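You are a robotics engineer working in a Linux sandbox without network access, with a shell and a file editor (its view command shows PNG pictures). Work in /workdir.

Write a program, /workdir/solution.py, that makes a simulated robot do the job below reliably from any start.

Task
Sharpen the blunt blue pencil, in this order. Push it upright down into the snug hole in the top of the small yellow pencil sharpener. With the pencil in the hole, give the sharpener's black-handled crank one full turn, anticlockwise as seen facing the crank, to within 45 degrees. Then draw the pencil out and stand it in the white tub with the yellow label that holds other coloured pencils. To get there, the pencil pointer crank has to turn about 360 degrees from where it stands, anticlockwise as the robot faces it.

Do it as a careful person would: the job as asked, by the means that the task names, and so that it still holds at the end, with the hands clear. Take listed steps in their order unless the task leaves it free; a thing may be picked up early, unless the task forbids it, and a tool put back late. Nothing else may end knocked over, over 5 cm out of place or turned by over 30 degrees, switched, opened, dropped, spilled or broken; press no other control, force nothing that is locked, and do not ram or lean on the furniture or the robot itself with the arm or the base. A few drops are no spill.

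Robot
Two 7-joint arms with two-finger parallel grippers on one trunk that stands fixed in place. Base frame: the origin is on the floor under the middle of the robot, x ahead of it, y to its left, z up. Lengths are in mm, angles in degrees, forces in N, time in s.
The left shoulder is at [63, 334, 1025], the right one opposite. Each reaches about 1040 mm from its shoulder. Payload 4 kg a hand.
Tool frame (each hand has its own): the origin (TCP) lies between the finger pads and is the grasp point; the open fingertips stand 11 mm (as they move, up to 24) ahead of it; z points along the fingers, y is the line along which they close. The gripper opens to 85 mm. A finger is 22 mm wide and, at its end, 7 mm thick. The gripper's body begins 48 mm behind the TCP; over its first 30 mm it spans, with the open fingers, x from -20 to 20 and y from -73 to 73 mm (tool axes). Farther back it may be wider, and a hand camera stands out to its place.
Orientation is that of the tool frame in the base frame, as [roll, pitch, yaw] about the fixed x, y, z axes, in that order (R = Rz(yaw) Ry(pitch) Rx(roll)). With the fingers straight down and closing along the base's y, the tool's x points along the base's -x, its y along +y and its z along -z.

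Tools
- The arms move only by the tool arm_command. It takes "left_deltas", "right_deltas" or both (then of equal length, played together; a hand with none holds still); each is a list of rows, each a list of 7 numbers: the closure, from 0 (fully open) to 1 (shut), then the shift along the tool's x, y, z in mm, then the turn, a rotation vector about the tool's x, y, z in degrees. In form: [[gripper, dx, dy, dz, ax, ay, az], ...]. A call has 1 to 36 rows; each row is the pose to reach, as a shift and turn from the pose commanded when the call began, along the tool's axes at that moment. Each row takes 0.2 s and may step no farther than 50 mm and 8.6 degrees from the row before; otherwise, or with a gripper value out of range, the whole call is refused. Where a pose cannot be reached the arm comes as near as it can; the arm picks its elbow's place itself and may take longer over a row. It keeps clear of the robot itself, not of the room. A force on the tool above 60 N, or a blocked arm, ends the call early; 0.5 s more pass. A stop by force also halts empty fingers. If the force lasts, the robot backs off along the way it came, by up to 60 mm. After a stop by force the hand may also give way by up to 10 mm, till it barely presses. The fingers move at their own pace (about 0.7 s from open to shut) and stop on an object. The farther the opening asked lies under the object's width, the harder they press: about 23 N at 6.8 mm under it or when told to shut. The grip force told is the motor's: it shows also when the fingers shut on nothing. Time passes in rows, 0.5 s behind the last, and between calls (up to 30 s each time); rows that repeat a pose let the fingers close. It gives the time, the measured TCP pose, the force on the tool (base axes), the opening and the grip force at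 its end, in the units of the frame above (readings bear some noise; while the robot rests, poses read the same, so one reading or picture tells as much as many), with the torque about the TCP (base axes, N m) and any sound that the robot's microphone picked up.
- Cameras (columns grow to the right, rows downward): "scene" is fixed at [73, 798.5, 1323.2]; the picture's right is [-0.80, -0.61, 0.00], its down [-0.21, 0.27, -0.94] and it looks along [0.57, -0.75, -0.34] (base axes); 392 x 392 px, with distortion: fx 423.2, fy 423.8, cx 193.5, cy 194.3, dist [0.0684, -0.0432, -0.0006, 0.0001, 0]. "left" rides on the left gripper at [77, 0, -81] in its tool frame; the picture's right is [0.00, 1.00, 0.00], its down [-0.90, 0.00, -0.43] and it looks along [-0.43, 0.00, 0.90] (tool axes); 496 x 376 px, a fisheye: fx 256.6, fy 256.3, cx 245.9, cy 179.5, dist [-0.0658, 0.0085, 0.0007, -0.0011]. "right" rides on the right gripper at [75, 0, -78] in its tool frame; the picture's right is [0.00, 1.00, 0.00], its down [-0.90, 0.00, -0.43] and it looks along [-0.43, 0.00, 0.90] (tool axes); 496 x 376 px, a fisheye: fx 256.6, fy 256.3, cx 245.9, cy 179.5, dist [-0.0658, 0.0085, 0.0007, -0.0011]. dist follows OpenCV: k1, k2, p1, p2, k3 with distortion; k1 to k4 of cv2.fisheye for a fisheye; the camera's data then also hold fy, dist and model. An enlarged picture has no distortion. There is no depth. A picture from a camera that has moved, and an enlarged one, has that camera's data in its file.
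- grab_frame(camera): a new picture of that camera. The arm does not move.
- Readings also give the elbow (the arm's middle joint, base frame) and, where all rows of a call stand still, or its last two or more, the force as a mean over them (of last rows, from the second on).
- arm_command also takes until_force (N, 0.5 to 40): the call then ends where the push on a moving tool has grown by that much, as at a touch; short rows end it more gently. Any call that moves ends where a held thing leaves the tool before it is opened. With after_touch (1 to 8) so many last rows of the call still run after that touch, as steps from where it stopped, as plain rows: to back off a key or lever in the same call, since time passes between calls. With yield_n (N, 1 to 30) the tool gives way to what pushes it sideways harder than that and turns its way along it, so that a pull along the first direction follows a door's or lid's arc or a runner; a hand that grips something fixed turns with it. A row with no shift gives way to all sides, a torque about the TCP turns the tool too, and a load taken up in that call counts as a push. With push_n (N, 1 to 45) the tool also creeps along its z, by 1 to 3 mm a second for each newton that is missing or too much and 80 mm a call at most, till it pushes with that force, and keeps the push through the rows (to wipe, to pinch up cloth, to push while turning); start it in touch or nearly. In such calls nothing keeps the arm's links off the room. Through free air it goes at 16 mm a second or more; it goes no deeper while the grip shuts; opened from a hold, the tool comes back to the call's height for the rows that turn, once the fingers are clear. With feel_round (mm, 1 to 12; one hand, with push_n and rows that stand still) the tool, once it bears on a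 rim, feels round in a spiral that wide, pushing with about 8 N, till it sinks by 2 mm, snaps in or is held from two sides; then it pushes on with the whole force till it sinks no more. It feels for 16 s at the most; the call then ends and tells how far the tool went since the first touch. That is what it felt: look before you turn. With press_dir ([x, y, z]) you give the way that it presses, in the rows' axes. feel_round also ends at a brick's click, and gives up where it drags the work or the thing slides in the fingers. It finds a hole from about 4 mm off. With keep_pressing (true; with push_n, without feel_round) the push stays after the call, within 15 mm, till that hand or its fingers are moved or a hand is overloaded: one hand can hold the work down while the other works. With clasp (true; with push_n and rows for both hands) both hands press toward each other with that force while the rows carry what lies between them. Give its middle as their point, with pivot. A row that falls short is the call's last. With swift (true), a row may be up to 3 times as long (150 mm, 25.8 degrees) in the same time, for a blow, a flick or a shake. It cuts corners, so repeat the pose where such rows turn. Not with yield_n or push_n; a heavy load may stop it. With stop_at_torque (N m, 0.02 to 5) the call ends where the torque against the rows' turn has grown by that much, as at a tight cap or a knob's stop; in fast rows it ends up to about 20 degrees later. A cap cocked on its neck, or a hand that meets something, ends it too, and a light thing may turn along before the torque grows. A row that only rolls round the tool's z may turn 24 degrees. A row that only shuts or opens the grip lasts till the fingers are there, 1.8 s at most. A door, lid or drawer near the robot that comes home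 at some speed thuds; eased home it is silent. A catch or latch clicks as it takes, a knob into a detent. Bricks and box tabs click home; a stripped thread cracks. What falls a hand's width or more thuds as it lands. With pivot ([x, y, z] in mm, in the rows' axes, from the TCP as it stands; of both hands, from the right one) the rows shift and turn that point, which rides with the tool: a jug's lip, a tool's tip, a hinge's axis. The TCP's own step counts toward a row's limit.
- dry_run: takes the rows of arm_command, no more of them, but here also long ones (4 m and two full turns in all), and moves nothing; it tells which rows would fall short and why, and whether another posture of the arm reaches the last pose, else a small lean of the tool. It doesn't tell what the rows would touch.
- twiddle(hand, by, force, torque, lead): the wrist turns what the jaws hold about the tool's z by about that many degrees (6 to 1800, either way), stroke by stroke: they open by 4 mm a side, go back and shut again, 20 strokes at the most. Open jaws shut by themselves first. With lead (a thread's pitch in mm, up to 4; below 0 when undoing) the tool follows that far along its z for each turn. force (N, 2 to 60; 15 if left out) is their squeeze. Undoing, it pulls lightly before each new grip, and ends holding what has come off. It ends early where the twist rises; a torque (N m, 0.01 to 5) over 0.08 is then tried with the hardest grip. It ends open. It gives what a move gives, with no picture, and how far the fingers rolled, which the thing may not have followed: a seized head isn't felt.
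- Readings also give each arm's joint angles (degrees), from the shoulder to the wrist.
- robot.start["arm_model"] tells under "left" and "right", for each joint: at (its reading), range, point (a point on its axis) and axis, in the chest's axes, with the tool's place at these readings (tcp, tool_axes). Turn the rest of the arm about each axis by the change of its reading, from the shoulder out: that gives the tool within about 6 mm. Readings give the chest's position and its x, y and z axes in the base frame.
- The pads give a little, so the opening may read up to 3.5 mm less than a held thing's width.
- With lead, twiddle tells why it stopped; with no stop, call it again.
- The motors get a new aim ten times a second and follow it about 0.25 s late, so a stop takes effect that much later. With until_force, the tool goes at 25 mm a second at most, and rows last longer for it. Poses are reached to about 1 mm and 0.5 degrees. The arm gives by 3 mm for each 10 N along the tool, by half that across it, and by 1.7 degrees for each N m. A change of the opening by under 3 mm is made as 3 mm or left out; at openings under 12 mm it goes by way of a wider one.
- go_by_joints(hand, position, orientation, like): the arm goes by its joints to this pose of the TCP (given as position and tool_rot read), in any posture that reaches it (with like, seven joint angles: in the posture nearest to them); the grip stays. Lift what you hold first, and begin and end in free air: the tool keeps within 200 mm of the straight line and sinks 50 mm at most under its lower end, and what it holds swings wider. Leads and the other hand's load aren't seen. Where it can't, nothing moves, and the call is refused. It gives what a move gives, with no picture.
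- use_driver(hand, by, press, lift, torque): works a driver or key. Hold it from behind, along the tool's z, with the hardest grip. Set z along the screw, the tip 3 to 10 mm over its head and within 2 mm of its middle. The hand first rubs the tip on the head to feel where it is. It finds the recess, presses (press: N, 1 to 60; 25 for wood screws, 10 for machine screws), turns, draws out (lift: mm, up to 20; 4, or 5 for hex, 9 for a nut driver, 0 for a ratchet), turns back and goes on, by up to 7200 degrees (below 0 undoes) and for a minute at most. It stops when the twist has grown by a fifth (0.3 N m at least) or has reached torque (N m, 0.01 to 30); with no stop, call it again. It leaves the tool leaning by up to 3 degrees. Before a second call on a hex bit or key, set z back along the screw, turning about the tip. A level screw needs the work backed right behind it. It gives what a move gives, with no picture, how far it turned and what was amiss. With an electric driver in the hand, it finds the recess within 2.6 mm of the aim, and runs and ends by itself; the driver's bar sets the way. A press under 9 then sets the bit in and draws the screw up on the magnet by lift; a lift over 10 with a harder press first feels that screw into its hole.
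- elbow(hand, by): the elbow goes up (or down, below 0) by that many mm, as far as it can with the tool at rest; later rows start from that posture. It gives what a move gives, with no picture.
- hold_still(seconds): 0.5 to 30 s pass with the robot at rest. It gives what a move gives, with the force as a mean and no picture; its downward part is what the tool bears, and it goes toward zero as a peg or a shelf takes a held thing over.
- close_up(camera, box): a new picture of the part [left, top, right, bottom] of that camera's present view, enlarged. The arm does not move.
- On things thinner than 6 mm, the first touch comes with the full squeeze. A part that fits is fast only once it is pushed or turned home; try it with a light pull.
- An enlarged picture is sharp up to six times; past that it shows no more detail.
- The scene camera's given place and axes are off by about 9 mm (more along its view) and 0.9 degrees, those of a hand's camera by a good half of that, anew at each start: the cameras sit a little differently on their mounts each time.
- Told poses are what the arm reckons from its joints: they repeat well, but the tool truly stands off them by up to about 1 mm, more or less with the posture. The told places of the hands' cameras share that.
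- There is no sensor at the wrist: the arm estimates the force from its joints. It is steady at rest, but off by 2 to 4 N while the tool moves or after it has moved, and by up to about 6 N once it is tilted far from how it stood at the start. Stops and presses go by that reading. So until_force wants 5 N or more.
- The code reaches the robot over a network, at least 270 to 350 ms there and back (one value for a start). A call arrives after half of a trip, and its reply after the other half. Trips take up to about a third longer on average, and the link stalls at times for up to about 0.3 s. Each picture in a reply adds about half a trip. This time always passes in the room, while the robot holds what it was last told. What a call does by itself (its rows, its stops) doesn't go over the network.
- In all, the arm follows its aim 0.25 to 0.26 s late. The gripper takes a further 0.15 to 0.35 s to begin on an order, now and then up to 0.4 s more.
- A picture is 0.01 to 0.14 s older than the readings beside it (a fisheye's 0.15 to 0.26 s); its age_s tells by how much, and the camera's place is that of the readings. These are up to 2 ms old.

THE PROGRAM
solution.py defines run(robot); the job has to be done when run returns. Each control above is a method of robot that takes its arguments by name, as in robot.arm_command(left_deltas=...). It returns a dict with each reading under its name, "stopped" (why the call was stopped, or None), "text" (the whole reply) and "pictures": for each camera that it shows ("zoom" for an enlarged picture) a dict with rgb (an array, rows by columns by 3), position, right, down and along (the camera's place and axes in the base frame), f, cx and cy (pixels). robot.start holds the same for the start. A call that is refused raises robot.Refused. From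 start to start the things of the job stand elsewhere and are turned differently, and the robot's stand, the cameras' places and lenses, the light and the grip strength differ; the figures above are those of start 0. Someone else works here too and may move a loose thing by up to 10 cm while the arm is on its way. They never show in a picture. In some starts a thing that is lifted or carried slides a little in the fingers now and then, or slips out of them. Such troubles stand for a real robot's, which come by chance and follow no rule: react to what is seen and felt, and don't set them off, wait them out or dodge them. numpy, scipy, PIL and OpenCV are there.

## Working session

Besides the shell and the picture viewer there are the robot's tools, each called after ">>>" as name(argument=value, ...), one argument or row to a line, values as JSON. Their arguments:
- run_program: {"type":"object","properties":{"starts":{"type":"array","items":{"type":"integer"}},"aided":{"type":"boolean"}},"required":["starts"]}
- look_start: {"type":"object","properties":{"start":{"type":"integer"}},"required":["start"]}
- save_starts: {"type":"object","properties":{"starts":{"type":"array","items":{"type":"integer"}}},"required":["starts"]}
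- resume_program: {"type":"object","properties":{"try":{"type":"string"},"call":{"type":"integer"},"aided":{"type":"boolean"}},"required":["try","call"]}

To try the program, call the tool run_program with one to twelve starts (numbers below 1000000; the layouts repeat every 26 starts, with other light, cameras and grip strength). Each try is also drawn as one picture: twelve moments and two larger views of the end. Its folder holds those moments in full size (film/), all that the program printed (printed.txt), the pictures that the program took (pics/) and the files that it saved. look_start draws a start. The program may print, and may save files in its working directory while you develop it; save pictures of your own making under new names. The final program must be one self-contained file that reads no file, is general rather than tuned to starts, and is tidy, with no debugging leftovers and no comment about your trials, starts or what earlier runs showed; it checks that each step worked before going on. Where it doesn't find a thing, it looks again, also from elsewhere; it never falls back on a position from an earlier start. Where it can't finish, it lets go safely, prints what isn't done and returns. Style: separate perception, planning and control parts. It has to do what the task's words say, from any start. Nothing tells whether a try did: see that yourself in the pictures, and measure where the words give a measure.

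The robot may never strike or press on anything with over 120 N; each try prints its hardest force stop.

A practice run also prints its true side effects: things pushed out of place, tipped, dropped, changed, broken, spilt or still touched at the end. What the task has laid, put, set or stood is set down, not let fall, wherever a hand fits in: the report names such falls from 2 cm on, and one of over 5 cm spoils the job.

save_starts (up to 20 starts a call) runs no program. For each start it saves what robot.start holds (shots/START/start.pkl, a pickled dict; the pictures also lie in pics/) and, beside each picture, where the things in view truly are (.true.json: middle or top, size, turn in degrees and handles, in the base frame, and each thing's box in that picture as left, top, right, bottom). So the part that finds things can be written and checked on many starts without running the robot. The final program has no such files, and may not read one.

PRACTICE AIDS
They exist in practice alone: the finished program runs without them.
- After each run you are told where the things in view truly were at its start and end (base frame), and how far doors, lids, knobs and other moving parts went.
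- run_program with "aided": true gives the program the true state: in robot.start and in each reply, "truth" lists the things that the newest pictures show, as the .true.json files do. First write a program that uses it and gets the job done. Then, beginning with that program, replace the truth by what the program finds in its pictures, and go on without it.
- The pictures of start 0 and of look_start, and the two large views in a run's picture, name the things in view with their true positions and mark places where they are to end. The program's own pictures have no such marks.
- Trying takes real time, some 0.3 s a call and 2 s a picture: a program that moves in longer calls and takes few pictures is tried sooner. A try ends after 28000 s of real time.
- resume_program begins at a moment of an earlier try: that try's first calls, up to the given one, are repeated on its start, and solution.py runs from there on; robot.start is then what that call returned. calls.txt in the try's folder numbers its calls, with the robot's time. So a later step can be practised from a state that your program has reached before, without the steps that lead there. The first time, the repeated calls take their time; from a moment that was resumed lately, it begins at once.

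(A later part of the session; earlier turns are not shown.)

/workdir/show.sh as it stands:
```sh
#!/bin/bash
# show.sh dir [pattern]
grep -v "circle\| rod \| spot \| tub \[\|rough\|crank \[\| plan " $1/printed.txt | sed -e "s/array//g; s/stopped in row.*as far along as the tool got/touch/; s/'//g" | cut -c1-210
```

>>> run_program(
  starts=[12,24,18,9],
  aided=true,
)

```text
start 12: the program ran to its end; ended at 820 s after 523 calls; force stops 0; side effects: blunt pencil on the floor; blunt pencil was dropped, not set down; picture: runs/012_start12/film.png
truly, at the start (base frame, mm): blunt pencil middle [700.0, 285.0, 783.0], turned 180.0 degrees; pencil pointer hole top [620.0, -50.0, 865.0], turned 180.0 degrees; pencil pointer crank middle [548.0, -50.0, 887.0], turned to 0.0 degrees (shut 0.0, open 360.0); table pencils top [553.0, -364.0, 784.0], turned -71.0 degrees; colored pencil middle [512.0, -357.0, 863.0], turned -101.0 degrees
truly, at the end (base frame, mm): pencil pointer hole top [620.0, -50.0, 865.0], turned 180.0 degrees; pencil pointer crank middle [548.0, -53.0, 887.0], turned to 355.8 degrees (shut 0.0, open 360.0); table pencils top [553.0, -364.0, 784.0], turned -71.0 degrees; colored pencil middle [512.0, -357.0, 863.0], turned -101.0 degrees; colored pencil middle [545.0, -405.0, 863.0], turned -11.0 degrees; colored pencil middle [526.0, -396.0, 861.0], turned -41.0 degrees; colored pencil middle [593.0, -350.0, 868.0], turned 109.0 degrees; pencil tub middle [553.0, -364.0, 838.0], turned -71.0 degrees; eyelet press lever middle [824.0, -111.0, 1026.0], turned to -0.0 degrees (shut 0.0, open 65.0)
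truly, parts that move: pencil pointer crank turns from 0 (shut) to 360 (open) degrees: 0 at the start, -4 to 355.8 on the way, 355.8 at the end; eyelet press lever turns from 0 (shut) to 65 (open) degrees: -0 at the start, -0 to -0 on the way, -0 at the end; eyelet press ram slides from 0 (shut) to 20 (open) mm: -0 at the start, -0 to -0 on the way, -0 at the end; seal embosser lever turns from 0 (shut) to 65 (open) degrees: -0 at the start, -0 to -0 on the way, -0 at the end
 228. 231. 252. 255. 258. 261.] []
  594.9 TUB [ 550.96 -366.75  895.37] | true {'centre': [553.0, -364.0, 838.0], 'tilt': 0, 'foot_top_z': [780.0, 895.0]}
  610.1 HOLE [619.7  -52.17 904.78] | true {'top': [620.0, -50.0, 865.0]}
  610.1 STANDING None | true {'centre': [405.0, -254.0, 3.0], 'tilt': 90, 'foot_top_z': [-2.0, 9.0]}
  610.1 crank rough -6 7.67
  610.1 rod 104 104 [-0.   -1.38] 0.0 55.0 20.2
  610.1 rod 111 111 [ 0.   -0.94] 0.0 55.0 19.8
  610.1 crank [ 0.01 -4.47] [-0.2  -0.25  0.18  0.29]
  610.1 CRANK -4.47 355.86 | true {'centre': [548.0, -53.0, 887.0], 'now': 355.8}
  615.1 JOINTS right [-35.1   3.8 -27.8  93.   -2.   58.6   8.4] [-8.51  2.81  0.37 93.52 -4.39 59.02 10.34]
Trouble: the pencil was not found
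  671.7 spot spot_tub 1.16 [ 552.66 -366.81  895.37]
  671.7 circle [ 551.51 -366.66  895.37] 58.36 0.94
  671.7 tub [ 551.51 -366.66  895.37] [ 18.  21.  24. 168. 171. 174. 222. 225. 228. 231. 252. 255. 258. 261.] []
  671.7 TUB [ 551.51 -366.66  895.37] | true {'centre': [553.0, -364.0, 838.0], 'tilt': 0, 'foot_top_z': [780.0, 895.0]}
  686.9 HOLE [619.7  -52.17 904.78] | true {'top': [620.0, -50.0, 865.0]}
  686.9 STANDING None | true {'centre': [405.0, -254.0, 3.0], 'tilt': 90, 'foot_top_z': [-2.0, 9.0]}
  686.9 crank rough -6 8.17
  686.9 rod 101 102 [-0.   -1.33] 0.0 54.0 20.2
  686.9 rod 110 110 [ 0.   -0.72] 0.0 55.0 19.9
  686.9 crank [-0.04 -4.73] [-0.29 -0.33  0.27  0.39]
  686.9 CRANK -4.73 355.6 | true {'centre': [548.0, -53.0, 887.0], 'now': 355.8}
  691.9 JOINTS right [-34.2   4.  -27.3  92.8  -1.4  58.8   7.9] [-8.51  2.81  0.37 93.52 -4.39 59.02 10.34]
Trouble: the pencil was not found
  748.8 spot spot_tub 1.06 [ 553.15 -366.43  895.37]
  748.8 circle [ 551.35 -366.77  895.37] 58.35 0.93
  748.8 tub [ 551.35 -366.77  895.37] [ 18.  21.  24. 168. 171. 174. 222. 225. 228. 231. 252. 255. 258. 261.] []
  748.8 TUB [ 551.35 -366.77  895.37] | true {'centre': [553.0, -364.0, 838.0], 'tilt': 0, 'foot_top_z': [780.0, 895.0]}
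  763.9 HOLE [619.7  -52.17 904.78] | true {'top': [620.0, -50.0, 865.0]}
  763.9 STANDING None | true {'centre': [405.0, -254.0, 3.0], 'tilt': 90, 'foot_top_z': [-2.0, 9.0]}
  763.9 crank rough -6 7.67
  763.9 rod 104 104 [-0.   -0.91] 0.0 55.0 20.2
  763.9 rod 110 111 [ 0.   -0.94] 0.0 55.0 19.8
  763.9 crank [ 0.01 -4.78] [ 0.04 -0.07 -0.05  0.07]
  763.9 CRANK -4.78 355.54 | true {'centre': [548.0, -53.0, 887.0], 'now': 355.8}
Trouble: the pencil was not found
Not done: standing the pencil in the tub.

start 24: the program ran to its end; ended at 432 s after 222 calls; force stops 0; side effects: none; picture: runs/012_start24/film.png
truly, at the start (base frame, mm): blunt pencil middle [750.0, 335.0, 783.0], turned 180.0 degrees; pencil pointer hole top [670.0, 0.0, 865.0], turned 180.0 degrees; pencil pointer crank middle [598.0, 0.0, 887.0], turned to 0.0 degrees (shut 0.0, open 360.0); colored pencil middle [631.0, -103.0, 863.0], turned -103.0 degrees; colored pencil middle [642.0, -84.0, 861.0], turned -133.0 degrees; colored pencil middle [685.0, -153.0, 868.0], turned 17.0 degrees; colored pencil middle [681.0, -72.0, 863.0], turned 167.0 degrees; pencil tub middle [672.0, -112.0, 838.0], turned -163.0 degrees
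truly, at the end (base frame, mm): blunt pencil middle [652.0, -137.0, 862.0], turned -141.0 degrees; pencil pointer hole top [670.0, 0.0, 865.0], turned 180.0 degrees; pencil pointer crank middle [598.0, -1.0, 887.0], turned to 358.5 degrees (shut 0.0, open 360.0); table pencils top [672.0, -111.0, 784.0], turned -163.0 degrees; colored pencil middle [685.0, -152.0, 868.0], turned 17.0 degrees; colored pencil middle [631.0, -102.0, 863.0], turned -103.0 degrees; colored pencil middle [641.0, -83.0, 861.0], turned -133.0 degrees; pencil tub middle [672.0, -111.0, 838.0], turned -163.0 degrees; colored pencil middle [681.0, -70.0, 863.0], turned 167.0 degrees
truly, parts that move: pencil pointer crank turns from 0 (shut) to 360 (open) degrees: 0 at the start, -2 to 358.5 on the way, 358.5 at the end; eyelet press lever turns from 0 (shut) to 65 (open) degrees: -0 at the start, -0 to -0 on the way, -0 at the end; eyelet press ram slides from 0 (shut) to 20 (open) mm: -0 at the start, -0 to -0 on the way, -0 at the end; seal embosser lever turns from 0 (shut) to 65 (open) degrees: -0 at the start, -0 to -0 on the way, -0 at the end
306.2 TUB [ 672.2  -113.25  894.63] | true {'centre': [672.0, -112.0, 838.0], 'tilt': 0, 'foot_top_z': [780.0, 895.0]}
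  306.2 plan to turn the crank 22 -13.37
  306.2 cranking right [577.47  -1.08 898.23] [ 0.77 -0.   -0.64]
  325.6 crank 44.39 25.8 [-0.6, -1.3, -0.5] [ 1.59 -0.74 -0.43]
  331.5 crank 133.72 21.8 [-1.0, 5.0, 5.3] [1.48 5.53 7.06]
  337.8 crank 223.04 26.5 [0.8, -0.2, 0.4] [ 1.67 -0.75  0.51]
  343.7 crank 312.37 22.1 [-1.2, -4.0, -13.3] [ 1.09 -2.13 -6.96]
  348.8 crank 362.0 26.5 [0.1, -2.4, 0.8] [ 1.23 -0.81 -0.33]
  369.1 HOLE [671.3   -0.88 905.14] | true {'top': [670.0, 0.0, 865.0]}
  369.1 rod 255 255 [-0.   -1.03] 0.0 127.5 6.7
  369.1 rod 256 256 [-0.    0.75] 0.0 128.5 6.9
  369.1 STANDING Rod(a=array([671.98,   0.98, 911.42]), b=array([ 672.22,    1.11, 1033.85])) | true {'centre': [670.0, 1.0, 950.0], 'tilt': 180, 'foot_top_z': [865.0, 1035.0]}
  369.1 crank rough 0 7.5
  369.1 rod 103 103 [-0.01  1.7 ] 0.0 54.5 20.1
  369.1 rod 110 110 [-0.    1.19] 0.0 54.5 19.9
  369.1 crank [-0.27 -2.29] [ 0.19  0.15 -0.2  -0.17]
  369.1 CRANK -2.29 358.25 | true {'centre': [598.0, -1.0, 887.0], 'now': 358.5}
  380.1 width 8.2
  390.3 spot spot_tub 2.62 [ 671.41 -113.79  894.63]
  390.3 circle [ 672.19 -113.08  894.63] 58.06 0.82
  390.3 tub [ 672.19 -113.08  894.63] [ 75.  78.  81. 135. 138. 141. 144. 165. 168. 171. 174. 282. 285. 288.] []
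  390.3 TUB [ 672.19 -113.08  894.63] | true {'centre': [672.0, -112.0, 838.0], 'tilt': 0, 'foot_top_z': [780.0, 895.0]}
  390.3 plan to stand the pencil in the tub 41 -48.27
  390.3 standing [ 677.54 -107.14  783.63] [-0.25 -0.28  0.93] [ 0.29  0.41 -0.87]
  399.9 spot spot_tub 2.22 [ 673.6  -114.87  894.63]
  408.4 stop right stopped in row 15 (right hand): the force on the tool changed by as much as was asked; the commanded pose now lies on the row's line, as far along as the tool got [ 676.8 -111.3  945.2] [-0.1, -2.1, 1.0]
  409.8 FLOOR True -1.23 | true {'centre': [678.0, -110.0, 869.0], 'tilt': 180, 'foot_top_z': [784.0, 954.0]}
  409.8 spot spot_tub 1.51 [ 673.28 -111.7   894.63]
  424.1 spot spot_tub 2.87 [ 671.29 -112.27  894.63]
  424.1 circle [ 672.07 -112.12  894.63] 58.1 0.92
  424.1 tub [ 672.07 -112.12  894.63] [ 75.  78.  81.  84. 135. 138. 141. 144. 165. 168. 171. 174. 228. 231. 234. 282. 285. 288.] [225. 228. 231. 234.]
  424.1 TUB [ 672.07 -112.12  894.63] | true {'centre': [672.0, -111.0, 838.0], 'tilt': 0, 'foot_top_z': [780.0, 895.0]}
The pencil is sharpened and stands in the tub.

start 18: the program ran to its end; ended at 328 s after 165 calls; force stops 0; side effects: none; picture: runs/012_start18/film.png
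truly, at the start (base frame, mm): blunt pencil middle [750.0, 335.0, 783.0], turned 180.0 degrees; pencil pointer hole top [670.0, 0.0, 865.0], turned 180.0 degrees; pencil pointer crank middle [598.0, 0.0, 887.0], turned to 0.0 degrees (shut 0.0, open 360.0); table pencils top [733.0, -500.0, 784.0], turned -17.0 degrees
truly, at the end (base frame, mm): blunt pencil middle [709.0, -483.0, 862.0], turned -12.0 degrees; pencil pointer hole top [670.0, 0.0, 865.0], turned 180.0 degrees; pencil pointer crank middle [598.0, 1.0, 887.0], turned to 361.6 degrees (shut 0.0, open 360.0); table pencils top [734.0, -502.0, 784.0], turned -17.0 degrees; colored pencil middle [747.0, -461.0, 868.0], turned 163.0 degrees; colored pencil middle [704.0, -530.0, 863.0], turned -47.0 degrees; colored pencil middle [743.0, -542.0, 861.0], turned 13.0 degrees; pencil tub middle [734.0, -502.0, 838.0], turned -17.0 degrees; colored pencil middle [763.0, -532.0, 863.0], turned 43.0 degrees
truly, parts that move: pencil pointer crank turns from 0 (shut) to 360 (open) degrees: 0 at the start, 0 to 361.6 on the way, 361.6 at the end; eyelet press lever turns from 0 (shut) to 65 (open) degrees: -0 at the start, -0 to -0 on the way, -0 at the end; eyelet press ram slides from 0 (shut) to 20 (open) mm: -0 at the start, -0 to -0 on the way, -0 at the end; seal embosser lever turns from 0 (shut) to 65 (open) degrees: -0 at the start, -0 to -0 on the way, -0 at the end
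  -0.64]
  195.6 crank 44.65 26.0 [-2.0, 1.8, -1.2] [-1.66  0.77 -0.31]
  201.5 crank 133.9 21.6 [-8.2, -2.4, 7.3] [-2.16 -2.79  5.32]
  208.1 crank 223.16 26.0 [-2.4, 4.6, 1.6] [-1.33  1.22  0.23]
  214.0 crank 312.41 22.0 [-4.5, -1.7, -10.6] [-1.73 -3.58 -3.97]
  219.7 crank 362.0 26.4 [-2.6, 0.5, -1.0] [-1.75 -0.01 -0.21]
  242.8 HOLE [671.18   0.78 905.22] | true {'top': [670.0, 0.0, 865.0]}
  242.8 rod 258 258 [ 0.   -0.09] 0.0 129.5 7.1
  242.8 rod 252 258 [-0.   1.8] 0.5 130.5 6.7
  242.8 STANDING Rod(a=array([670.79,   3.04, 910.82]), b=array([ 670.6 ,    2.71, 1036.03])) | true {'centre': [670.0, 2.0, 950.0], 'tilt': 0, 'foot_top_z': [865.0, 1035.0]}
  242.8 crank rough 0 7.5
  242.8 rod 103 103 [-0.   -1.41] 0.0 54.5 20.1
  242.8 rod 111 111 [-0.  -1.5] 0.0 55.5 19.9
  242.8 crank [-0.02  1.91] [ 0.11  0.11 -0.13 -0.12]
  242.8 CRANK 1.91 361.78 | true {'centre': [598.0, 1.0, 887.0], 'now': 361.6}
  255.0 width 6.8
  268.2 spot spot_tub 0.93 [ 734.6  -500.68  894.7 ]
  273.1 spot spot_tub 1.41 [ 733.61 -499.36  894.7 ]
  278.1 spot spot_tub 0.94 [ 336.84 -676.16  894.7 ]
  283.0 spot spot_tub 1.42 [ 733.85 -500.82  894.7 ]
  288.2 spot spot_tub 1.81 [ 734.9  -501.31  894.7 ]
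  288.2 circle [ 732.99 -499.3   894.7 ] 58.6 0.84
  288.2 tub [ 732.99 -499.3   894.7 ] [ 72.  75.  78. 216. 219. 222. 225. 276. 279. 282. 285. 306. 309. 312. 315.] []
  288.2 TUB [ 732.99 -499.3   894.7 ] | true {'centre': [733.0, -500.0, 838.0], 'tilt': 0, 'foot_top_z': [780.0, 895.0]}
  288.2 plan to stand the pencil in the tub 43 -51.5
  288.2 standing [ 739.46 -504.    783.7 ] [-0.3   0.22  0.93] [ 0.49 -0.12 -0.87]
  297.3 spot spot_tub 1.86 [ 733.06 -498.99  894.7 ]
  305.2 stop right stopped in row 12 (right hand): the force on the tool changed by as much as was asked; the commanded pose now lies on the row's line, as far along as the tool got [ 734.6 -502.   947.4] [-1.2, 3.4, -0.7]
  306.6 FLOOR True 0.91 | true {'centre': [738.0, -502.0, 869.0], 'tilt': 0, 'foot_top_z': [784.0, 954.0]}
  306.6 spot spot_tub 1.37 [ 734.68 -498.76  894.7 ]
  320.8 spot spot_tub 2.38 [ 735.98 -501.09  894.7 ]
  320.8 circle [ 734.76 -500.48  894.7 ] 58.6 0.93
  320.8 tub [ 734.76 -500.48  894.7 ] [ 72.  75.  78.  81. 141. 144. 147. 150. 216. 219. 222. 225. 276. 279. 282. 285. 306. 309. 312. 315.] [141. 144. 147. 150.]
  320.8 TUB [ 734.76 -500.48  894.7 ] | true {'centre': [734.0, -502.0, 838.0], 'tilt': 0, 'foot_top_z': [780.0, 895.0]}
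The pencil is sharpened and stands in the tub.

start 9: the program ran to its end; ended at 318 s after 171 calls; force stops 0; side effects: none; picture: runs/012_start9/film.png
truly, at the start (base frame, mm): blunt pencil middle [700.0, 335.0, 783.0], turned -180.0 degrees; pencil pointer hole top [620.0, 0.0, 865.0], turned -180.0 degrees; pencil pointer crank middle [548.0, 0.0, 887.0], turned to 0.0 degrees (shut 0.0, open 360.0); table pencils top [535.0, -297.0, 784.0], turned 6.0 degrees; colored pencil middle [530.0, -254.0, 868.0], turned -174.0 degrees; colored pencil middle [518.0, -335.0, 863.0], turned -24.0 degrees; colored pencil middle [573.0, -314.0, 863.0], turned 66.0 degrees; colored pencil middle [559.0, -330.0, 861.0], turned 36.0 degrees; pencil tub middle [535.0, -297.0, 838.0], turned 6.0 degrees; eyelet press lever middle [824.0, -61.0, 1026.0], turned to -0.0 degrees (shut 0.0, open 65.0)
truly, at the end (base frame, mm): blunt pencil middle [513.0, -287.0, 858.0], turned -44.0 degrees; pencil pointer hole top [620.0, 0.0, 865.0], turned -180.0 degrees; pencil pointer crank middle [548.0, 0.0, 887.0], turned to 360.8 degrees (shut 0.0, open 360.0); table pencils top [536.0, -297.0, 784.0], turned 6.0 degrees; colored pencil middle [519.0, -335.0, 863.0], turned -24.0 degrees; colored pencil middle [561.0, -331.0, 861.0], turned 36.0 degrees; colored pencil middle [575.0, -314.0, 863.0], turned 66.0 degrees; colored pencil middle [532.0, -254.0, 868.0], turned -174.0 degrees; pencil tub middle [536.0, -297.0, 838.0], turned 6.0 degrees
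truly, parts that move: pencil pointer crank turns from 0 (shut) to 360 (open) degrees: 0 at the start, -0.1 to 360.8 on the way, 360.8 at the end; eyelet press lever turns from 0 (shut) to 65 (open) degrees: -0 at the start, -0 to -0 on the way, -0 at the end; eyelet press ram slides from 0 (shut) to 20 (open) mm: -0 at the start, -0 to -0 on the way, -0 at the end; seal embosser lever turns from 0 (shut) to 65 (open) degrees: -0 at the start, -0 to -0 on the way, -0 at the end
last pose) [-111.9  -24.4 -124.1   77.   156.8  -57.2 -173.6]
  241.8 dry right right hand would fall short: row 12 (row 12: joint 1, 6 at its end (1 is at the shoulder); short by 19.0 mm and 4.0 degrees; another posture of the arm reaches the last pose) [-111.9  -24.4 -124.1   77.   156.8  -57.2 -173.6]
  241.8 dry right right hand would fall short: row 12 (row 12: joint 1, 6 at its end (1 is at the shoulder); short by 38.0 mm and 4.0 degrees; another posture of the arm reaches the last pose) [-111.9  -24.4 -124.1   77.   156.8  -57.2 -173.6]
  254.1 HOLE [622.78  -1.2  903.81] | true {'top': [620.0, 0.0, 865.0]}
  254.1 rod 254 254 [-0.    2.15] 0.0 129.0 6.9
  254.1 rod 250 257 [-0.    2.37] 0.0 129.0 7.1
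  254.1 STANDING Rod(a=array([620.44,  -0.22, 910.41]), b=array([ 620.92,   -0.28, 1034.48])) | true {'centre': [619.0, 1.0, 950.0], 'tilt': 0, 'foot_top_z': [865.0, 1035.0]}
  254.1 crank rough 6 7.17
  254.1 rod 83 85 [-0.06  1.5 ] 0.0 49.5 19.9
  254.1 rod 105 108 [-0.05 -0.83] 0.0 55.0 19.8
  254.1 crank [-0.13  0.96] [ 0.95  0.94 -1.24 -1.09]
  254.1 CRANK 0.96 360.72 | true {'centre': [548.0, 0.0, 887.0], 'now': 360.8}
  265.3 width 8.0
  277.1 spot spot_tub 1.4 [ 537.27 -300.65  894.3 ]
  277.1 circle [ 536.83 -298.12  894.3 ] 58.34 0.79
  277.1 tub [ 536.83 -298.12  894.3 ] [ 96.  99. 102. 240. 243. 246. 300. 303. 306. 309. 330. 333. 336. 339.] []
  277.1 TUB [ 536.83 -298.12  894.3 ] | true {'centre': [535.0, -297.0, 838.0], 'tilt': 0, 'foot_top_z': [780.0, 895.0]}
  277.1 plan to stand the pencil in the tub 51 -42.42
  277.1 standing [ 544.65 -299.78  783.3 ] [-0.37  0.08  0.93] [ 0.21 -0.46 -0.87]
  287.3 spot spot_tub 1.3 [ 537.63 -299.28  894.3 ]
  295.2 stop right stopped in row 14 (right hand): the force on the tool changed by as much as was asked; the commanded pose now lies on the row's line, as far along as the tool got [ 542.3 -296.8  946.5] [-2.5, 2.1, -0.1]
  296.5 FLOOR True 0.41 | true {'centre': [544.0, -300.0, 869.0], 'tilt': 0, 'foot_top_z': [784.0, 954.0]}
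  296.5 spot spot_tub 1.11 [ 535.69 -299.73  894.3 ]
  311.5 spot spot_tub 1.58 [ 540.96 -300.27  894.3 ]
  311.5 circle [ 538.13 -298.33  894.3 ] 58.21 0.93
  311.5 tub [ 538.13 -298.33  894.3 ] [ 96.  99. 102. 153. 156. 159. 162. 240. 243. 246. 300. 303. 306. 309. 330. 333. 336. 339.] [153. 156. 159. 162.]
  311.5 TUB [ 538.13 -298.33  894.3 ] | true {'centre': [536.0, -297.0, 838.0], 'tilt': 0, 'foot_top_z': [780.0, 895.0]}
The pencil is sharpened and stands in the tub.
```

```bash
cd /workdir; ./show.sh runs/012_start12 | head -60 | cut -c1-190
```

```text
   16.3 cal [  1.05   2.58   6.73  -0.14  -0.23   0.05 779.96] 1181 1990 0.45 [340, 290, 264, 361, 376, 359]
   20.6 JOINTS left [27.8  2.2 39.1 94.7 -7.2 59.1 13.3] [-7.47  2.75  1.5  93.56 -4.47 59.04 10.39]
   41.7 cal [  2.75   1.14   0.43  -0.32   0.67   0.14 780.78] 53 916 0.33 [147, 123, 172, 125, 203, 146]
   45.9 JOINTS right [52.1  2.8 65.4 95.1 -9.6 59.5 16. ] [-8.51  2.81  0.37 93.52 -4.39 59.02 10.34]
   59.4 TUB [ 551.51 -366.87  895.37] | true {centre: [553.0, -364.0, 838.0], tilt: 0, foot_top_z: [780.0, 895.0]}
   74.5 HOLE [619.7  -52.17 904.78] | true {top: [620.0, -50.0, 865.0]}
   74.5 STANDING None | true {centre: [700.0, 285.0, 783.0], tilt: 90, foot_top_z: [780.0, 787.0]}
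   74.5 CRANK -0.32 0.0 | true {centre: [548.0, -50.0, 887.0], now: 0.0}
   74.5 pick left [699.96 304.5  805.42] [ 0.  0. -1.]
   80.2 LYING Rod(a=([700.99, 368.06, 784.12]), b=([700.87, 198.06, 784.12])) | true {centre: [700.0, 285.0, 783.0], tilt: 90, foot_top_z: [780.0, 787.0]}
   89.0 stop left touch [700.3 303.7 804.4] [-0.9, -1.0, 0.6]
   90.4 touch [700.5 303.7 804.4] [700.94 303.06 805.42]
   93.6 width 8.0
   93.6 pinched Rod(a=([-105. ,    0. ,   21.3]), b=([65. ,  0. , 21.3]))
  101.0 stop left stopped in row 5 (left hand): the held thing left the tool; the commanded pose is now the measured one [682.  277.9 947.7] [-0.2, 0.3, -0.3]
Trouble: the left hand was stopped on its way
  121.5 TUB [ 551.23 -366.83  895.37] | true {centre: [553.0, -364.0, 838.0], tilt: 0, foot_top_z: [780.0, 895.0]}
  136.7 HOLE [619.7  -52.17 904.78] | true {top: [620.0, -50.0, 865.0]}
  136.7 STANDING None | true {centre: [690.0, 275.0, 783.0], tilt: 90, foot_top_z: [780.0, 787.0]}
  136.7 CRANK -0.46 -0.14 | true {centre: [548.0, -50.0, 887.0], now: 0.0}
  141.6 JOINTS right [-50.1   5.2 -45.   92.6   1.3  58.6   5.8] [-8.51  2.81  0.37 93.52 -4.39 59.02 10.34]
  148.5 pick left [689.82 295.21 805.42] [ 0.  0. -1.]
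  154.0 LYING Rod(a=([687.26, 358.94, 784.12]), b=([694.72, 189.11, 784.12])) | true {centre: [690.0, 275.0, 783.0], tilt: 90, foot_top_z: [780.0, 787.0]}
  162.9 stop left touch [690.7 294.5 804.1] [-0.9, -0.8, 1.5]
  164.2 touch [690.9 294.4 804.2] [690.11 294.   805.42]
  167.7 width 8.0
  167.7 pinched Rod(a=([-105. ,    0. ,   21.3]), b=([65. ,  0. , 21.3]))
  192.2 HELD [-1.17 -1.01 31.54] [-0.01  0.    1.  ] [-1.42  0.17  0.65] | true {centre: [619.0, -51.0, 1022.0], tilt: 0, foot_top_z: [937.0, 1107.0]}
  201.2 HELD [ 0.13  0.24 17.86] [-0. -0.  1.] [-0.42  0.64  1.12] | true {centre: [620.0, -51.0, 1008.0], tilt: 0, foot_top_z: [923.0, 1093.0]}
  209.1 stop left touch [611.9 -33.2 968.9] [1.3, -1.2, 1.9]
  210.5 DEPTH 41.44 | true {centre: [620.0, -50.0, 950.0], tilt: 1, foot_top_z: [865.0, 1035.0]}
  222.4 JOINTS left [100.8  -5.  106.6  94.8   2.2  59.    6.5] [-7.47  2.75  1.5  93.56 -4.47 59.04 10.39]
  243.6 HOLE [619.7  -52.17 904.78] | true {top: [620.0, -50.0, 865.0]}
  243.6 STANDING Rod(a=([619.35, -51.57, 912.08]), b=([ 618.89,  -51.3 , 1034.6 ])) | true {centre: [619.0, -50.0, 950.0], tilt: 0, foot_top_z: [865.0, 1035.0]}
  243.6 CRANK -0.41 -0.09 | true {centre: [548.0, -50.0, 887.0], now: 0.0}
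  248.7 TUB [ 551.17 -366.73  895.37] | true {centre: [553.0, -364.0, 838.0], tilt: 0, foot_top_z: [780.0, 895.0]}
  248.7 cranking right [526.49 -52.57 898.48] [ 0.64  0.   -0.77]
  267.4 crank 44.55 26.0 [-0.6, -1.4, 1.5] [-0.16 -0.44 -0.18]
  273.3 crank 133.83 21.2 [1.5, 9.7, 2.9] [-0.16  5.81  2.26]
  279.5 crank 223.12 26.4 [-2.2, 3.3, 3.0] [-0.11  0.02  0.46]
  285.4 crank 312.4 21.6 [1.0, 5.8, -13.3] [-0.81  0.75 -8.89]
  291.0 crank 362.0 26.0 [-0.9, 1.2, 1.3] [-0.59 -0.47  0.42]
  313.8 HOLE [619.7  -52.17 904.78] | true {top: [620.0, -50.0, 865.0]}
  313.8 STANDING Rod(a=([618.03, -51.47, 911.73]), b=([ 617.71,  -51.55, 1035.1 ])) | true {centre: [619.0, -50.0, 950.0], tilt: 0, foot_top_z: [865.0, 1035.0]}
  313.8 CRANK -3.69 356.64 | true {centre: [548.0, -53.0, 887.0], now: 355.8}
  328.1 width 8.0
  337.8 stop right stopped in row 13 (right hand): the held thing left the tool; the commanded pose is now the measured one [ 539.9 -253.1 1136.1] [-0.3, 1.5, 1.6]
Trouble: the right hand was stopped on its way
  348.0 JOINTS left [108.8  -3.4 117.1  94.8  -0.9  59.2   9.2] [-7.38  2.89  1.55 93.35 -4.41 59.31 10.32]
  358.4 JOINTS right [18.7  2.1 29.2 94.7 -6.6 58.6 12.5] [-8.51  2.81  0.37 93.52 -4.39 59.02 10.34]
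  364.4 TUB [ 551.33 -366.47  895.37] | true {centre: [553.0, -364.0, 838.0], tilt: 0, foot_top_z: [780.0, 895.0]}
  379.6 HOLE [619.7  -52.17 904.78] | true {top: [620.0, -50.0, 865.0]}
  379.6 STANDING None | true {centre: [405.0, -254.0, 3.0], tilt: 90, foot_top_z: [-2.0, 9.0]}
  379.6 CRANK -4.65 355.68 | true {centre: [548.0, -53.0, 887.0], now: 355.8}
  384.6 JOINTS right [-37.9   4.2 -31.1  92.6  -1.3  59.    7.9] [-8.51  2.81  0.37 93.52 -4.39 59.02 10.34]
Trouble: the pencil was not found
  441.1 TUB [ 551.39 -366.53  895.37] | true {centre: [553.0, -364.0, 838.0], tilt: 0, foot_top_z: [780.0, 895.0]}
  456.1 HOLE [619.7  -52.17 904.78] | true {top: [620.0, -50.0, 865.0]}
  456.1 STANDING None | true {centre: [405.0, -254.0, 3.0], tilt: 90, foot_top_z: [-2.0, 9.0]}
  456.1 CRANK -4.72 355.6 | true {centre: [548.0, -53.0, 887.0], now: 355.8}
```

```bash
cd /workdir; ./show.sh runs/012_start24 | head -42 | cut -c1-190; echo; grep -c "dry" runs/012_start*/printed.txt;  grep "dry\|JOINTS\|cal " runs/012_start9/printed.txt | cut -c1-250
```

```text
   16.3 cal [  1.24  -1.56   4.33   0.24   0.21   0.03 779.38] 548 1414 0.48 [180, 188, 218, 230, 279, 319]
   20.6 JOINTS left [33.   2.3 44.5 94.6 -7.4 59.4 13.5] [-7.4   2.74  1.59 93.55 -4.48 59.04 10.41]
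   41.6 cal [  4.19  -1.45 -10.24   0.16   0.56   0.55 779.88] 301 1086 0.46 [176, 170, 185, 161, 174, 220]
   46.0 JOINTS right [19.7  2.2 30.  94.2 -6.1 59.3 12. ] [-8.32  2.81  0.53 93.49 -4.39 59.04 10.29]
   60.0 TUB [ 672.1  -113.46  894.63] | true {centre: [672.0, -112.0, 838.0], tilt: 0, foot_top_z: [780.0, 895.0]}
   74.5 HOLE [671.3   -0.88 905.14] | true {top: [670.0, 0.0, 865.0]}
   74.5 STANDING None | true {centre: [750.0, 335.0, 783.0], tilt: 90, foot_top_z: [780.0, 787.0]}
   74.5 CRANK -0.53 0.0 | true {centre: [598.0, 0.0, 887.0], now: 0.0}
   74.5 pick left [749.72 355.06 804.68] [ 0.  0. -1.]
   80.3 LYING Rod(a=([750.23, 418.21, 783.38]), b=([749.69, 248.21, 783.38])) | true {centre: [750.0, 335.0, 783.0], tilt: 90, foot_top_z: [780.0, 787.0]}
   89.3 stop left touch [750.6 353.3 803.9] [0.9, -1.2, 0.2]
   90.6 touch [750.8 353.3 804. ] [750.03 353.21 804.68]
   94.1 width 8.2
   94.1 pinched None
  100.8 pick left [750.03 353.21 804.68] [ 0.  0. -1.]
  103.3 LYING Rod(a=([751.49, 478.74, 783.38]), b=([749.9 , 308.74, 783.38])) | true {centre: [751.0, 394.0, 783.0], tilt: 90, foot_top_z: [780.0, 787.0]}
  103.3 pick left [750.88 413.74 804.68] [ 0.  0. -1.]
  106.6 LYING Rod(a=([751.  , 477.68, 783.38]), b=([749.36, 307.69, 783.38])) | true {centre: [751.0, 394.0, 783.0], tilt: 90, foot_top_z: [780.0, 787.0]}
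  115.3 stop left touch [750.1 412.8 804.1] [1.4, -0.5, 1.4]
  116.6 touch [750.2 412.8 804.1] [750.38 412.68 804.68]
  120.2 width 8.2
  120.2 pinched Rod(a=([-104.5,    0. ,   21.3]), b=([65.5,  0. , 21.3]))
  133.5 stop left stopped in row 31 (left hand): the held thing left the tool; the commanded pose is now the measured one [ 599.2  133.2 1040.9] [-0.4, -2.1, 0.3]
Trouble: the left hand was stopped on its way
  152.1 stop left clock: 152.1
left_position: [523.2, 367.2, 1123.4]
left_tool_rot: [-173.3, -30.8, -0.7]
left_contact_force: [1.2, -1.1, -1.1]
left_wrist_torque: [-0.1, -0.04, 0.14]
left_width: 85.3
left_finger_force: 0.1
left_joint angles: [21.5, -1.1, 21.9, 101.7, -171.4, -48.8, 175.5]
left_elbow: [57.0, 338.0, 14 [ 523.2  367.2 1123.4] [1.2, -1.1, -1.1]
Trouble: the left hand was stopped on its way
  157.2 TUB [ 671.95 -113.34  894.63] | true {centre: [672.0, -112.0, 838.0], tilt: 0, foot_top_z: [780.0, 895.0]}
  171.7 HOLE [671.3   -0.88 905.14] | true {top: [670.0, 0.0, 865.0]}
  171.7 STANDING None | true {centre: [696.0, 64.0, 783.0], tilt: 90, foot_top_z: [780.0, 787.0]}
  171.7 CRANK -0.73 -0.19 | true {centre: [598.0, 0.0, 887.0], now: 0.0}
  191.2 pick left [645.33  97.18 804.22] [-0.1  -0.18 -0.98]
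  191.2 dry left left hand would fall short: row 11, 12, 13, 14 (row 11: joint 7 at its end (1 is at the shoulder); short by 12.0 mm and 147.0 degrees; another posture of the arm reaches the
  191.2 dry left left hand would fall short: row 11, 12, 13, 14 (row 11: joint 7 at its end (1 is at the shoulder); short by 15.0 mm and 148.0 degrees; another posture of the arm reaches the
  191.2 dry left left hand would fall short: row 11, 12, 13, 14 (row 11: joint 7 at its end (1 is at the shoulder); short by 20.0 mm and 149.0 degrees; another posture of the arm reaches the

runs/012_start12/printed.txt:0
runs/012_start18/printed.txt:0
runs/012_start24/printed.txt:4
runs/012_start9/printed.txt:8
    0.0 dry left left hand would fall short: row 6, 7, 8, 9, 10, 11 (row 6: joint 6, 7 at its end (1 is at the shoulder); short by 12.0 mm and 111.0 degrees; another posture of the arm reaches the last pose) [ -21.     4.9   26.4   78.2   -2.2   97.4
    0.0 dry left left hand would fall short: row 6, 7, 8, 9, 10, 11 (row 6: joint 6, 7 at its end (1 is at the shoulder); short by 13.0 mm and 122.0 degrees; another posture of the arm reaches the last pose) [ -21.     4.9   26.4   78.2   -2.2   97.4
    0.0 dry left left hand would fall short: row 6, 7, 8, 9, 10, 11 (row 6: joint 6, 7 at its end (1 is at the shoulder); short by 15.0 mm and 149.0 degrees; another posture of the arm reaches the last pose) [ -21.     4.9   26.4   78.2   -2.2   97.4
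    0.0 dry left left hand would fall short: row 6, 7, 8, 9, 10, 11 (row 6: joint 6, 7 at its end (1 is at the shoulder); short by 12.0 mm and 114.0 degrees; another posture of the arm reaches the last pose) [ -21.     4.9   26.4   78.2   -2.2   97.4
    0.0 JOINTS left [ -21.     4.9   26.4   78.2   -2.2   97.4 -132.9] [  6.95  24.07  -1.93  69.51   0.79  86.43 171.  ]
   31.3 cal [ -2.64   0.05  -9.52   0.04  -0.12   0.08 779.38] 772 1527 0.48 [216, 208, 228, 271, 279, 325]
   35.6 JOINTS left [45.   2.4 57.3 95.1 -8.3 59.1 14.7] [-7.73  2.75  1.22 93.55 -4.46 59.04 10.39]
   56.0 cal [ -3.15   3.06  -1.29  -0.14   0.1    0.1  779.21] 51 1061 0.45 [170, 144, 185, 163, 187, 212]
  153.7 JOINTS left [ 68.1   8.5  89.   95.4 -18.9  61.5  24.5] [-7.73  2.75  1.22 93.55 -4.46 59.04 10.39]
  185.2 dry right right hand would fall short: row 12, 13, 14, 15, 16, 17, 18, 19, 20, 21, 22, 23, 24, 25 (row 12: the arm would meet the robot's body; short by 25.0 mm and 7.0 degrees; another posture of the arm reaches the last pose) [-12.3  -5.1 -
  241.8 dry right right hand would fall short: row 12 (row 12: joint 1, 6 at its end (1 is at the shoulder); short by 7.0 mm and 3.0 degrees; another posture of the arm reaches the last pose) [-111.9  -24.4 -124.1   77.   156.8  -57.2 -173.6]
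  241.8 dry right right hand would fall short: row 12 (row 12: joint 1, 6 at its end (1 is at the shoulder); short by 19.0 mm and 4.0 degrees; another posture of the arm reaches the last pose) [-111.9  -24.4 -124.1   77.   156.8  -57.2 -173.6]
  241.8 dry right right hand would fall short: row 12 (row 12: joint 1, 6 at its end (1 is at the shoulder); short by 38.0 mm and 4.0 degrees; another posture of the arm reaches the last pose) [-111.9  -24.4 -124.1   77.   156.8  -57.2 -173.6]
```

```bash
cd /workdir && ls dev && cat dev/build.sh && wc -l dev/p_*.py && cat dev/p_const.py dev/p_geom.py dev/p_view.py dev/p_cal.py
```

```text
build.sh
dbg.py
e1.py
e2.py
e3.py
e4.py
e5.py
head0.py
lib0.py
mont.py
off.py
old
p_cal.py
p_const.py
p_ctl.py
p_find.py
p_geom.py
p_job.py
p_kin.py
p_plan.py
p_view.py
t1.py
t2.py
t3.py
t4.py
t5.py
t6.py
#!/bin/bash
# build.sh [final]
cd /workdir/dev
cat p_const.py p_geom.py p_view.py p_cal.py p_find.py p_kin.py p_plan.py p_ctl.py p_job.py > /tmp/all.py
if [ "$1" = final ]; then grep -v '# DBG$' /tmp/all.py > ../solution.py; else cat /tmp/all.py dbg.py > ../solution.py; fi
python3 -m py_compile ../solution.py && wc -l ../solution.py
   43 dev/p_cal.py
   34 dev/p_const.py
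  141 dev/p_ctl.py
  262 dev/p_find.py
   67 dev/p_geom.py
  336 dev/p_job.py
   78 dev/p_kin.py
  215 dev/p_plan.py
   44 dev/p_view.py
 1220 total
"""Sharpen the blue pencil in the crank sharpener and stand it in the pencil tub.

One hand picks the pencil up and lowers it into the hole while the other hand's camera guides it. The right hand then
turns the crank, takes the pencil by its top and leans it on the tub's rim where no other pencil does.
Lengths are in mm and angles in degrees, in the robot's base frame.
"""
from collections import namedtuple
from functools import partial
from itertools import combinations, groupby, product

import cv2
import numpy as np
from scipy.optimize import least_squares
from scipy.spatial.transform import Rotation

# The things' own sizes.
PENCIL_LENGTH, PENCIL_WIDTH = 170.0, 7.5
TURRET_HEIGHT, TURRET_RADIUS, HOLE_RADIUS, HOLE_DEPTH = 125.0, 30.0, 6.3, 40.0
BODY_HEIGHT, BODY_RADIUS = 92.0, 55.0
CRANK_RADIUS, AXLE_UNDER_TOP = 45.0, 50.0
HANDLE_WIDTH, HANDLE_SPAN = 20.5, (62.0, 118.0)    # the span is counted from the turret's axis
TUB_HEIGHT, TUB_RADIUS, TUB_WALL, TUB_FLOOR = 115.0, 57.0, 5.0, 4.0

# The hand.
MAX_ROWS, FULL_OPENING = 36, 85.0
FINGERTIP = 24.0                                   # ahead of the TCP, with the fingers nearly shut
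PINCH = 21.3                                       # ahead of the TCP, the axis of a pencil picked off the table
LOOSE_GRIP = 26.0                                  # the opening in which the crank's handle turns freely


class Trouble(Exception):
    """A step did not work."""


# ---------------------------------------------------------------- geometry

UP = np.array([0.0, 0.0, 1.0])
Pose = namedtuple("Pose", "p R")
Rod = namedtuple("Rod", "a b")


def unit(v):
    v = np.asarray(v, float)
    return v / np.linalg.norm(v, axis=-1, keepdims=True)


def turn(axis, degrees):
    return Rotation.from_rotvec(unit(axis) * np.radians(degrees)).as_matrix()


def turn_between(a, b):
    """The smallest rotation that takes direction a to direction b."""
    return Rotation.align_vectors([b], [a])[0].as_matrix()


def angle_of(R):
    return np.degrees(Rotation.from_matrix(R).magnitude())


def level(heading):
    return np.array([np.cos(np.radians(heading)), np.sin(np.radians(heading)), 0.0])


def heading_of(v):
    return np.degrees(np.arctan2(v[1], v[0]))


def wrap(degrees):
    return (degrees + 180.0) % 360.0 - 180.0


def hand_axes(heading, tilt, roll=0.0):
    """Tool axes with the fingers tilted from straight down toward a heading; at roll 0 the camera is on top."""
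    return turn(UP, heading) @ turn([0, 1, 0], -tilt) @ np.diag([1.0, -1.0, -1.0]) @ turn(UP, roll)


def shifted(pose, by):
    return Pose(pose.p + by, pose.R)


def backed(pose, by):
    return shifted(pose, -by * pose.R[:, 2])


def swung(pose, R, about):
    return Pose(about + R @ (pose.p - about), R @ pose.R)


def between(a, b, t):
    spin = Rotation.from_matrix(a.R.T @ b.R).as_rotvec()
    return Pose(a.p + t * (b.p - a.p), a.R @ Rotation.from_rotvec(t * spin).as_matrix())


def in_tool(rod, pose):
    return Rod(*[pose.R.T @ (end - pose.p) for end in rod])


def in_room(rod, pose):
    return Rod(*[pose.p + pose.R @ end for end in rod])


# ---------------------------------------------------------------- perception

class View:
    """A picture with its camera's model. `mount` corrects the told camera pose: mm and degrees in camera axes."""

    def __init__(self, picture, mount=np.zeros(6)):
        self.picture = picture
        self.rgb = picture["rgb"]
        told = np.column_stack([picture["right"], picture["down"], picture["along"]])
        self.R = told @ Rotation.from_rotvec(mount[3:], degrees=True).as_matrix()
        self.eye = picture["position"] + told @ mount[:3]
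        self.focus = np.array([picture["f"], picture.get("fy", picture["f"])])
        self.middle = np.array([picture["cx"], picture["cy"]])
        self.fisheye = picture["dist"] if picture.get("model") == "fisheye" else None

    def bend(self, angle):
        return angle * np.polyval([*self.fisheye[::-1], 1.0], angle ** 2)

    def pixels(self, points):
        local = (np.asarray(points) - self.eye) @ self.R
        if self.fisheye is None:
            return self.middle + self.focus * local[..., :2] / np.maximum(local[..., 2:], 1e-6)
        off = np.linalg.norm(local[..., :2], axis=-1, keepdims=True) + 1e-9
        angle = np.minimum(np.arctan2(off, local[..., 2:]), 1.35)
        return self.middle + self.focus * local[..., :2] / off * self.bend(angle)

    def rays(self, pixels):
        flat = (np.asarray(pixels) - self.middle) / self.focus
        if self.fisheye is not None:
            off = np.linalg.norm(flat, axis=-1, keepdims=True) + 1e-9
            angles = np.linspace(0, 1.35, 1000)
            flat = flat / off * np.tan(np.interp(off, self.bend(angles), angles))
        return unit(np.concatenate([flat, np.ones_like(flat[..., :1])], axis=-1) @ self.R.T)

    def onto(self, pixels, height):
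        rays = self.rays(pixels)
        return self.eye + rays * (height - self.eye[2]) / rays[..., 2:]

    def colours(self, points):
        """The colour seen toward each of a 2-D array of points; black outside the picture."""
        at = self.pixels(points).astype(np.float32)
        return cv2.remap(self.rgb.astype(np.float32), at, None, cv2.INTER_LINEAR)


def matched_spots(views):
    """For each pair of views, the pixels in both that show the same spots."""
    sift = cv2.SIFT_create(contrastThreshold=0.01, enable_precise_upscale=True)
    found = []
    for view in views:
        grey = cv2.cvtColor(view.rgb, cv2.COLOR_RGB2GRAY)
        bright = cv2.erode((cv2.blur(grey, (5, 5)) > 70).astype(np.uint8), np.ones((7, 7)))
        found.append(sift.detectAndCompute(grey, bright))
    pairs = []
    for i, j in combinations(range(len(views)), 2):
        (keys_i, looks_i), (keys_j, looks_j) = found[i], found[j]
        if min(len(keys_i), len(keys_j)) < 2:
            continue
        good = [a for a, b in cv2.BFMatcher().knnMatch(looks_i, looks_j, k=2) if a.distance < 0.85 * b.distance]
        if good:
            pairs.append((i, j, np.array([keys_i[m.queryIdx].pt for m in good]),
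                          np.array([keys_j[m.trainIdx].pt for m in good])))
    return pairs


def calibrate(views):
    """The camera's mount error and the table's height that make the views agree on the table's marks."""
    pairs = matched_spots(views)
    if sum(len(pair[2]) for pair in pairs) < 60:
        raise Trouble("the camera shows too few marks on the table")

    def gaps(x):
        seen = [View(view.picture, x[:6]) for view in views]
        return np.vstack([seen[j].pixels(seen[i].onto(a, x[6])) - b for i, j, a, b in pairs])

    def size(x):
        return np.linalg.norm(gaps(x), axis=1)

    guesses = [np.r_[np.zeros(6), z] for z in np.arange(500.0, views[0].eye[2] - 150, 4.0)]
    x = max(guesses, key=lambda guess: np.exp(-(size(guess) / 10) ** 2).sum())
    for limit in (20.0, 6.0, 2.5, 1.5):
        keep = size(x) < limit
        x = least_squares(lambda y: np.r_[gaps(y)[keep].ravel(), y[:3] / 10, y[3:6]], x,
                          loss="soft_l1", f_scale=limit / 4).x
    DBG('cal',x.round(2),keep.sum(),len(keep),np.median(size(x)[keep]).round(2),[len(p[2]) for p in pairs])  # DBG
    return x[:6], x[6]
```

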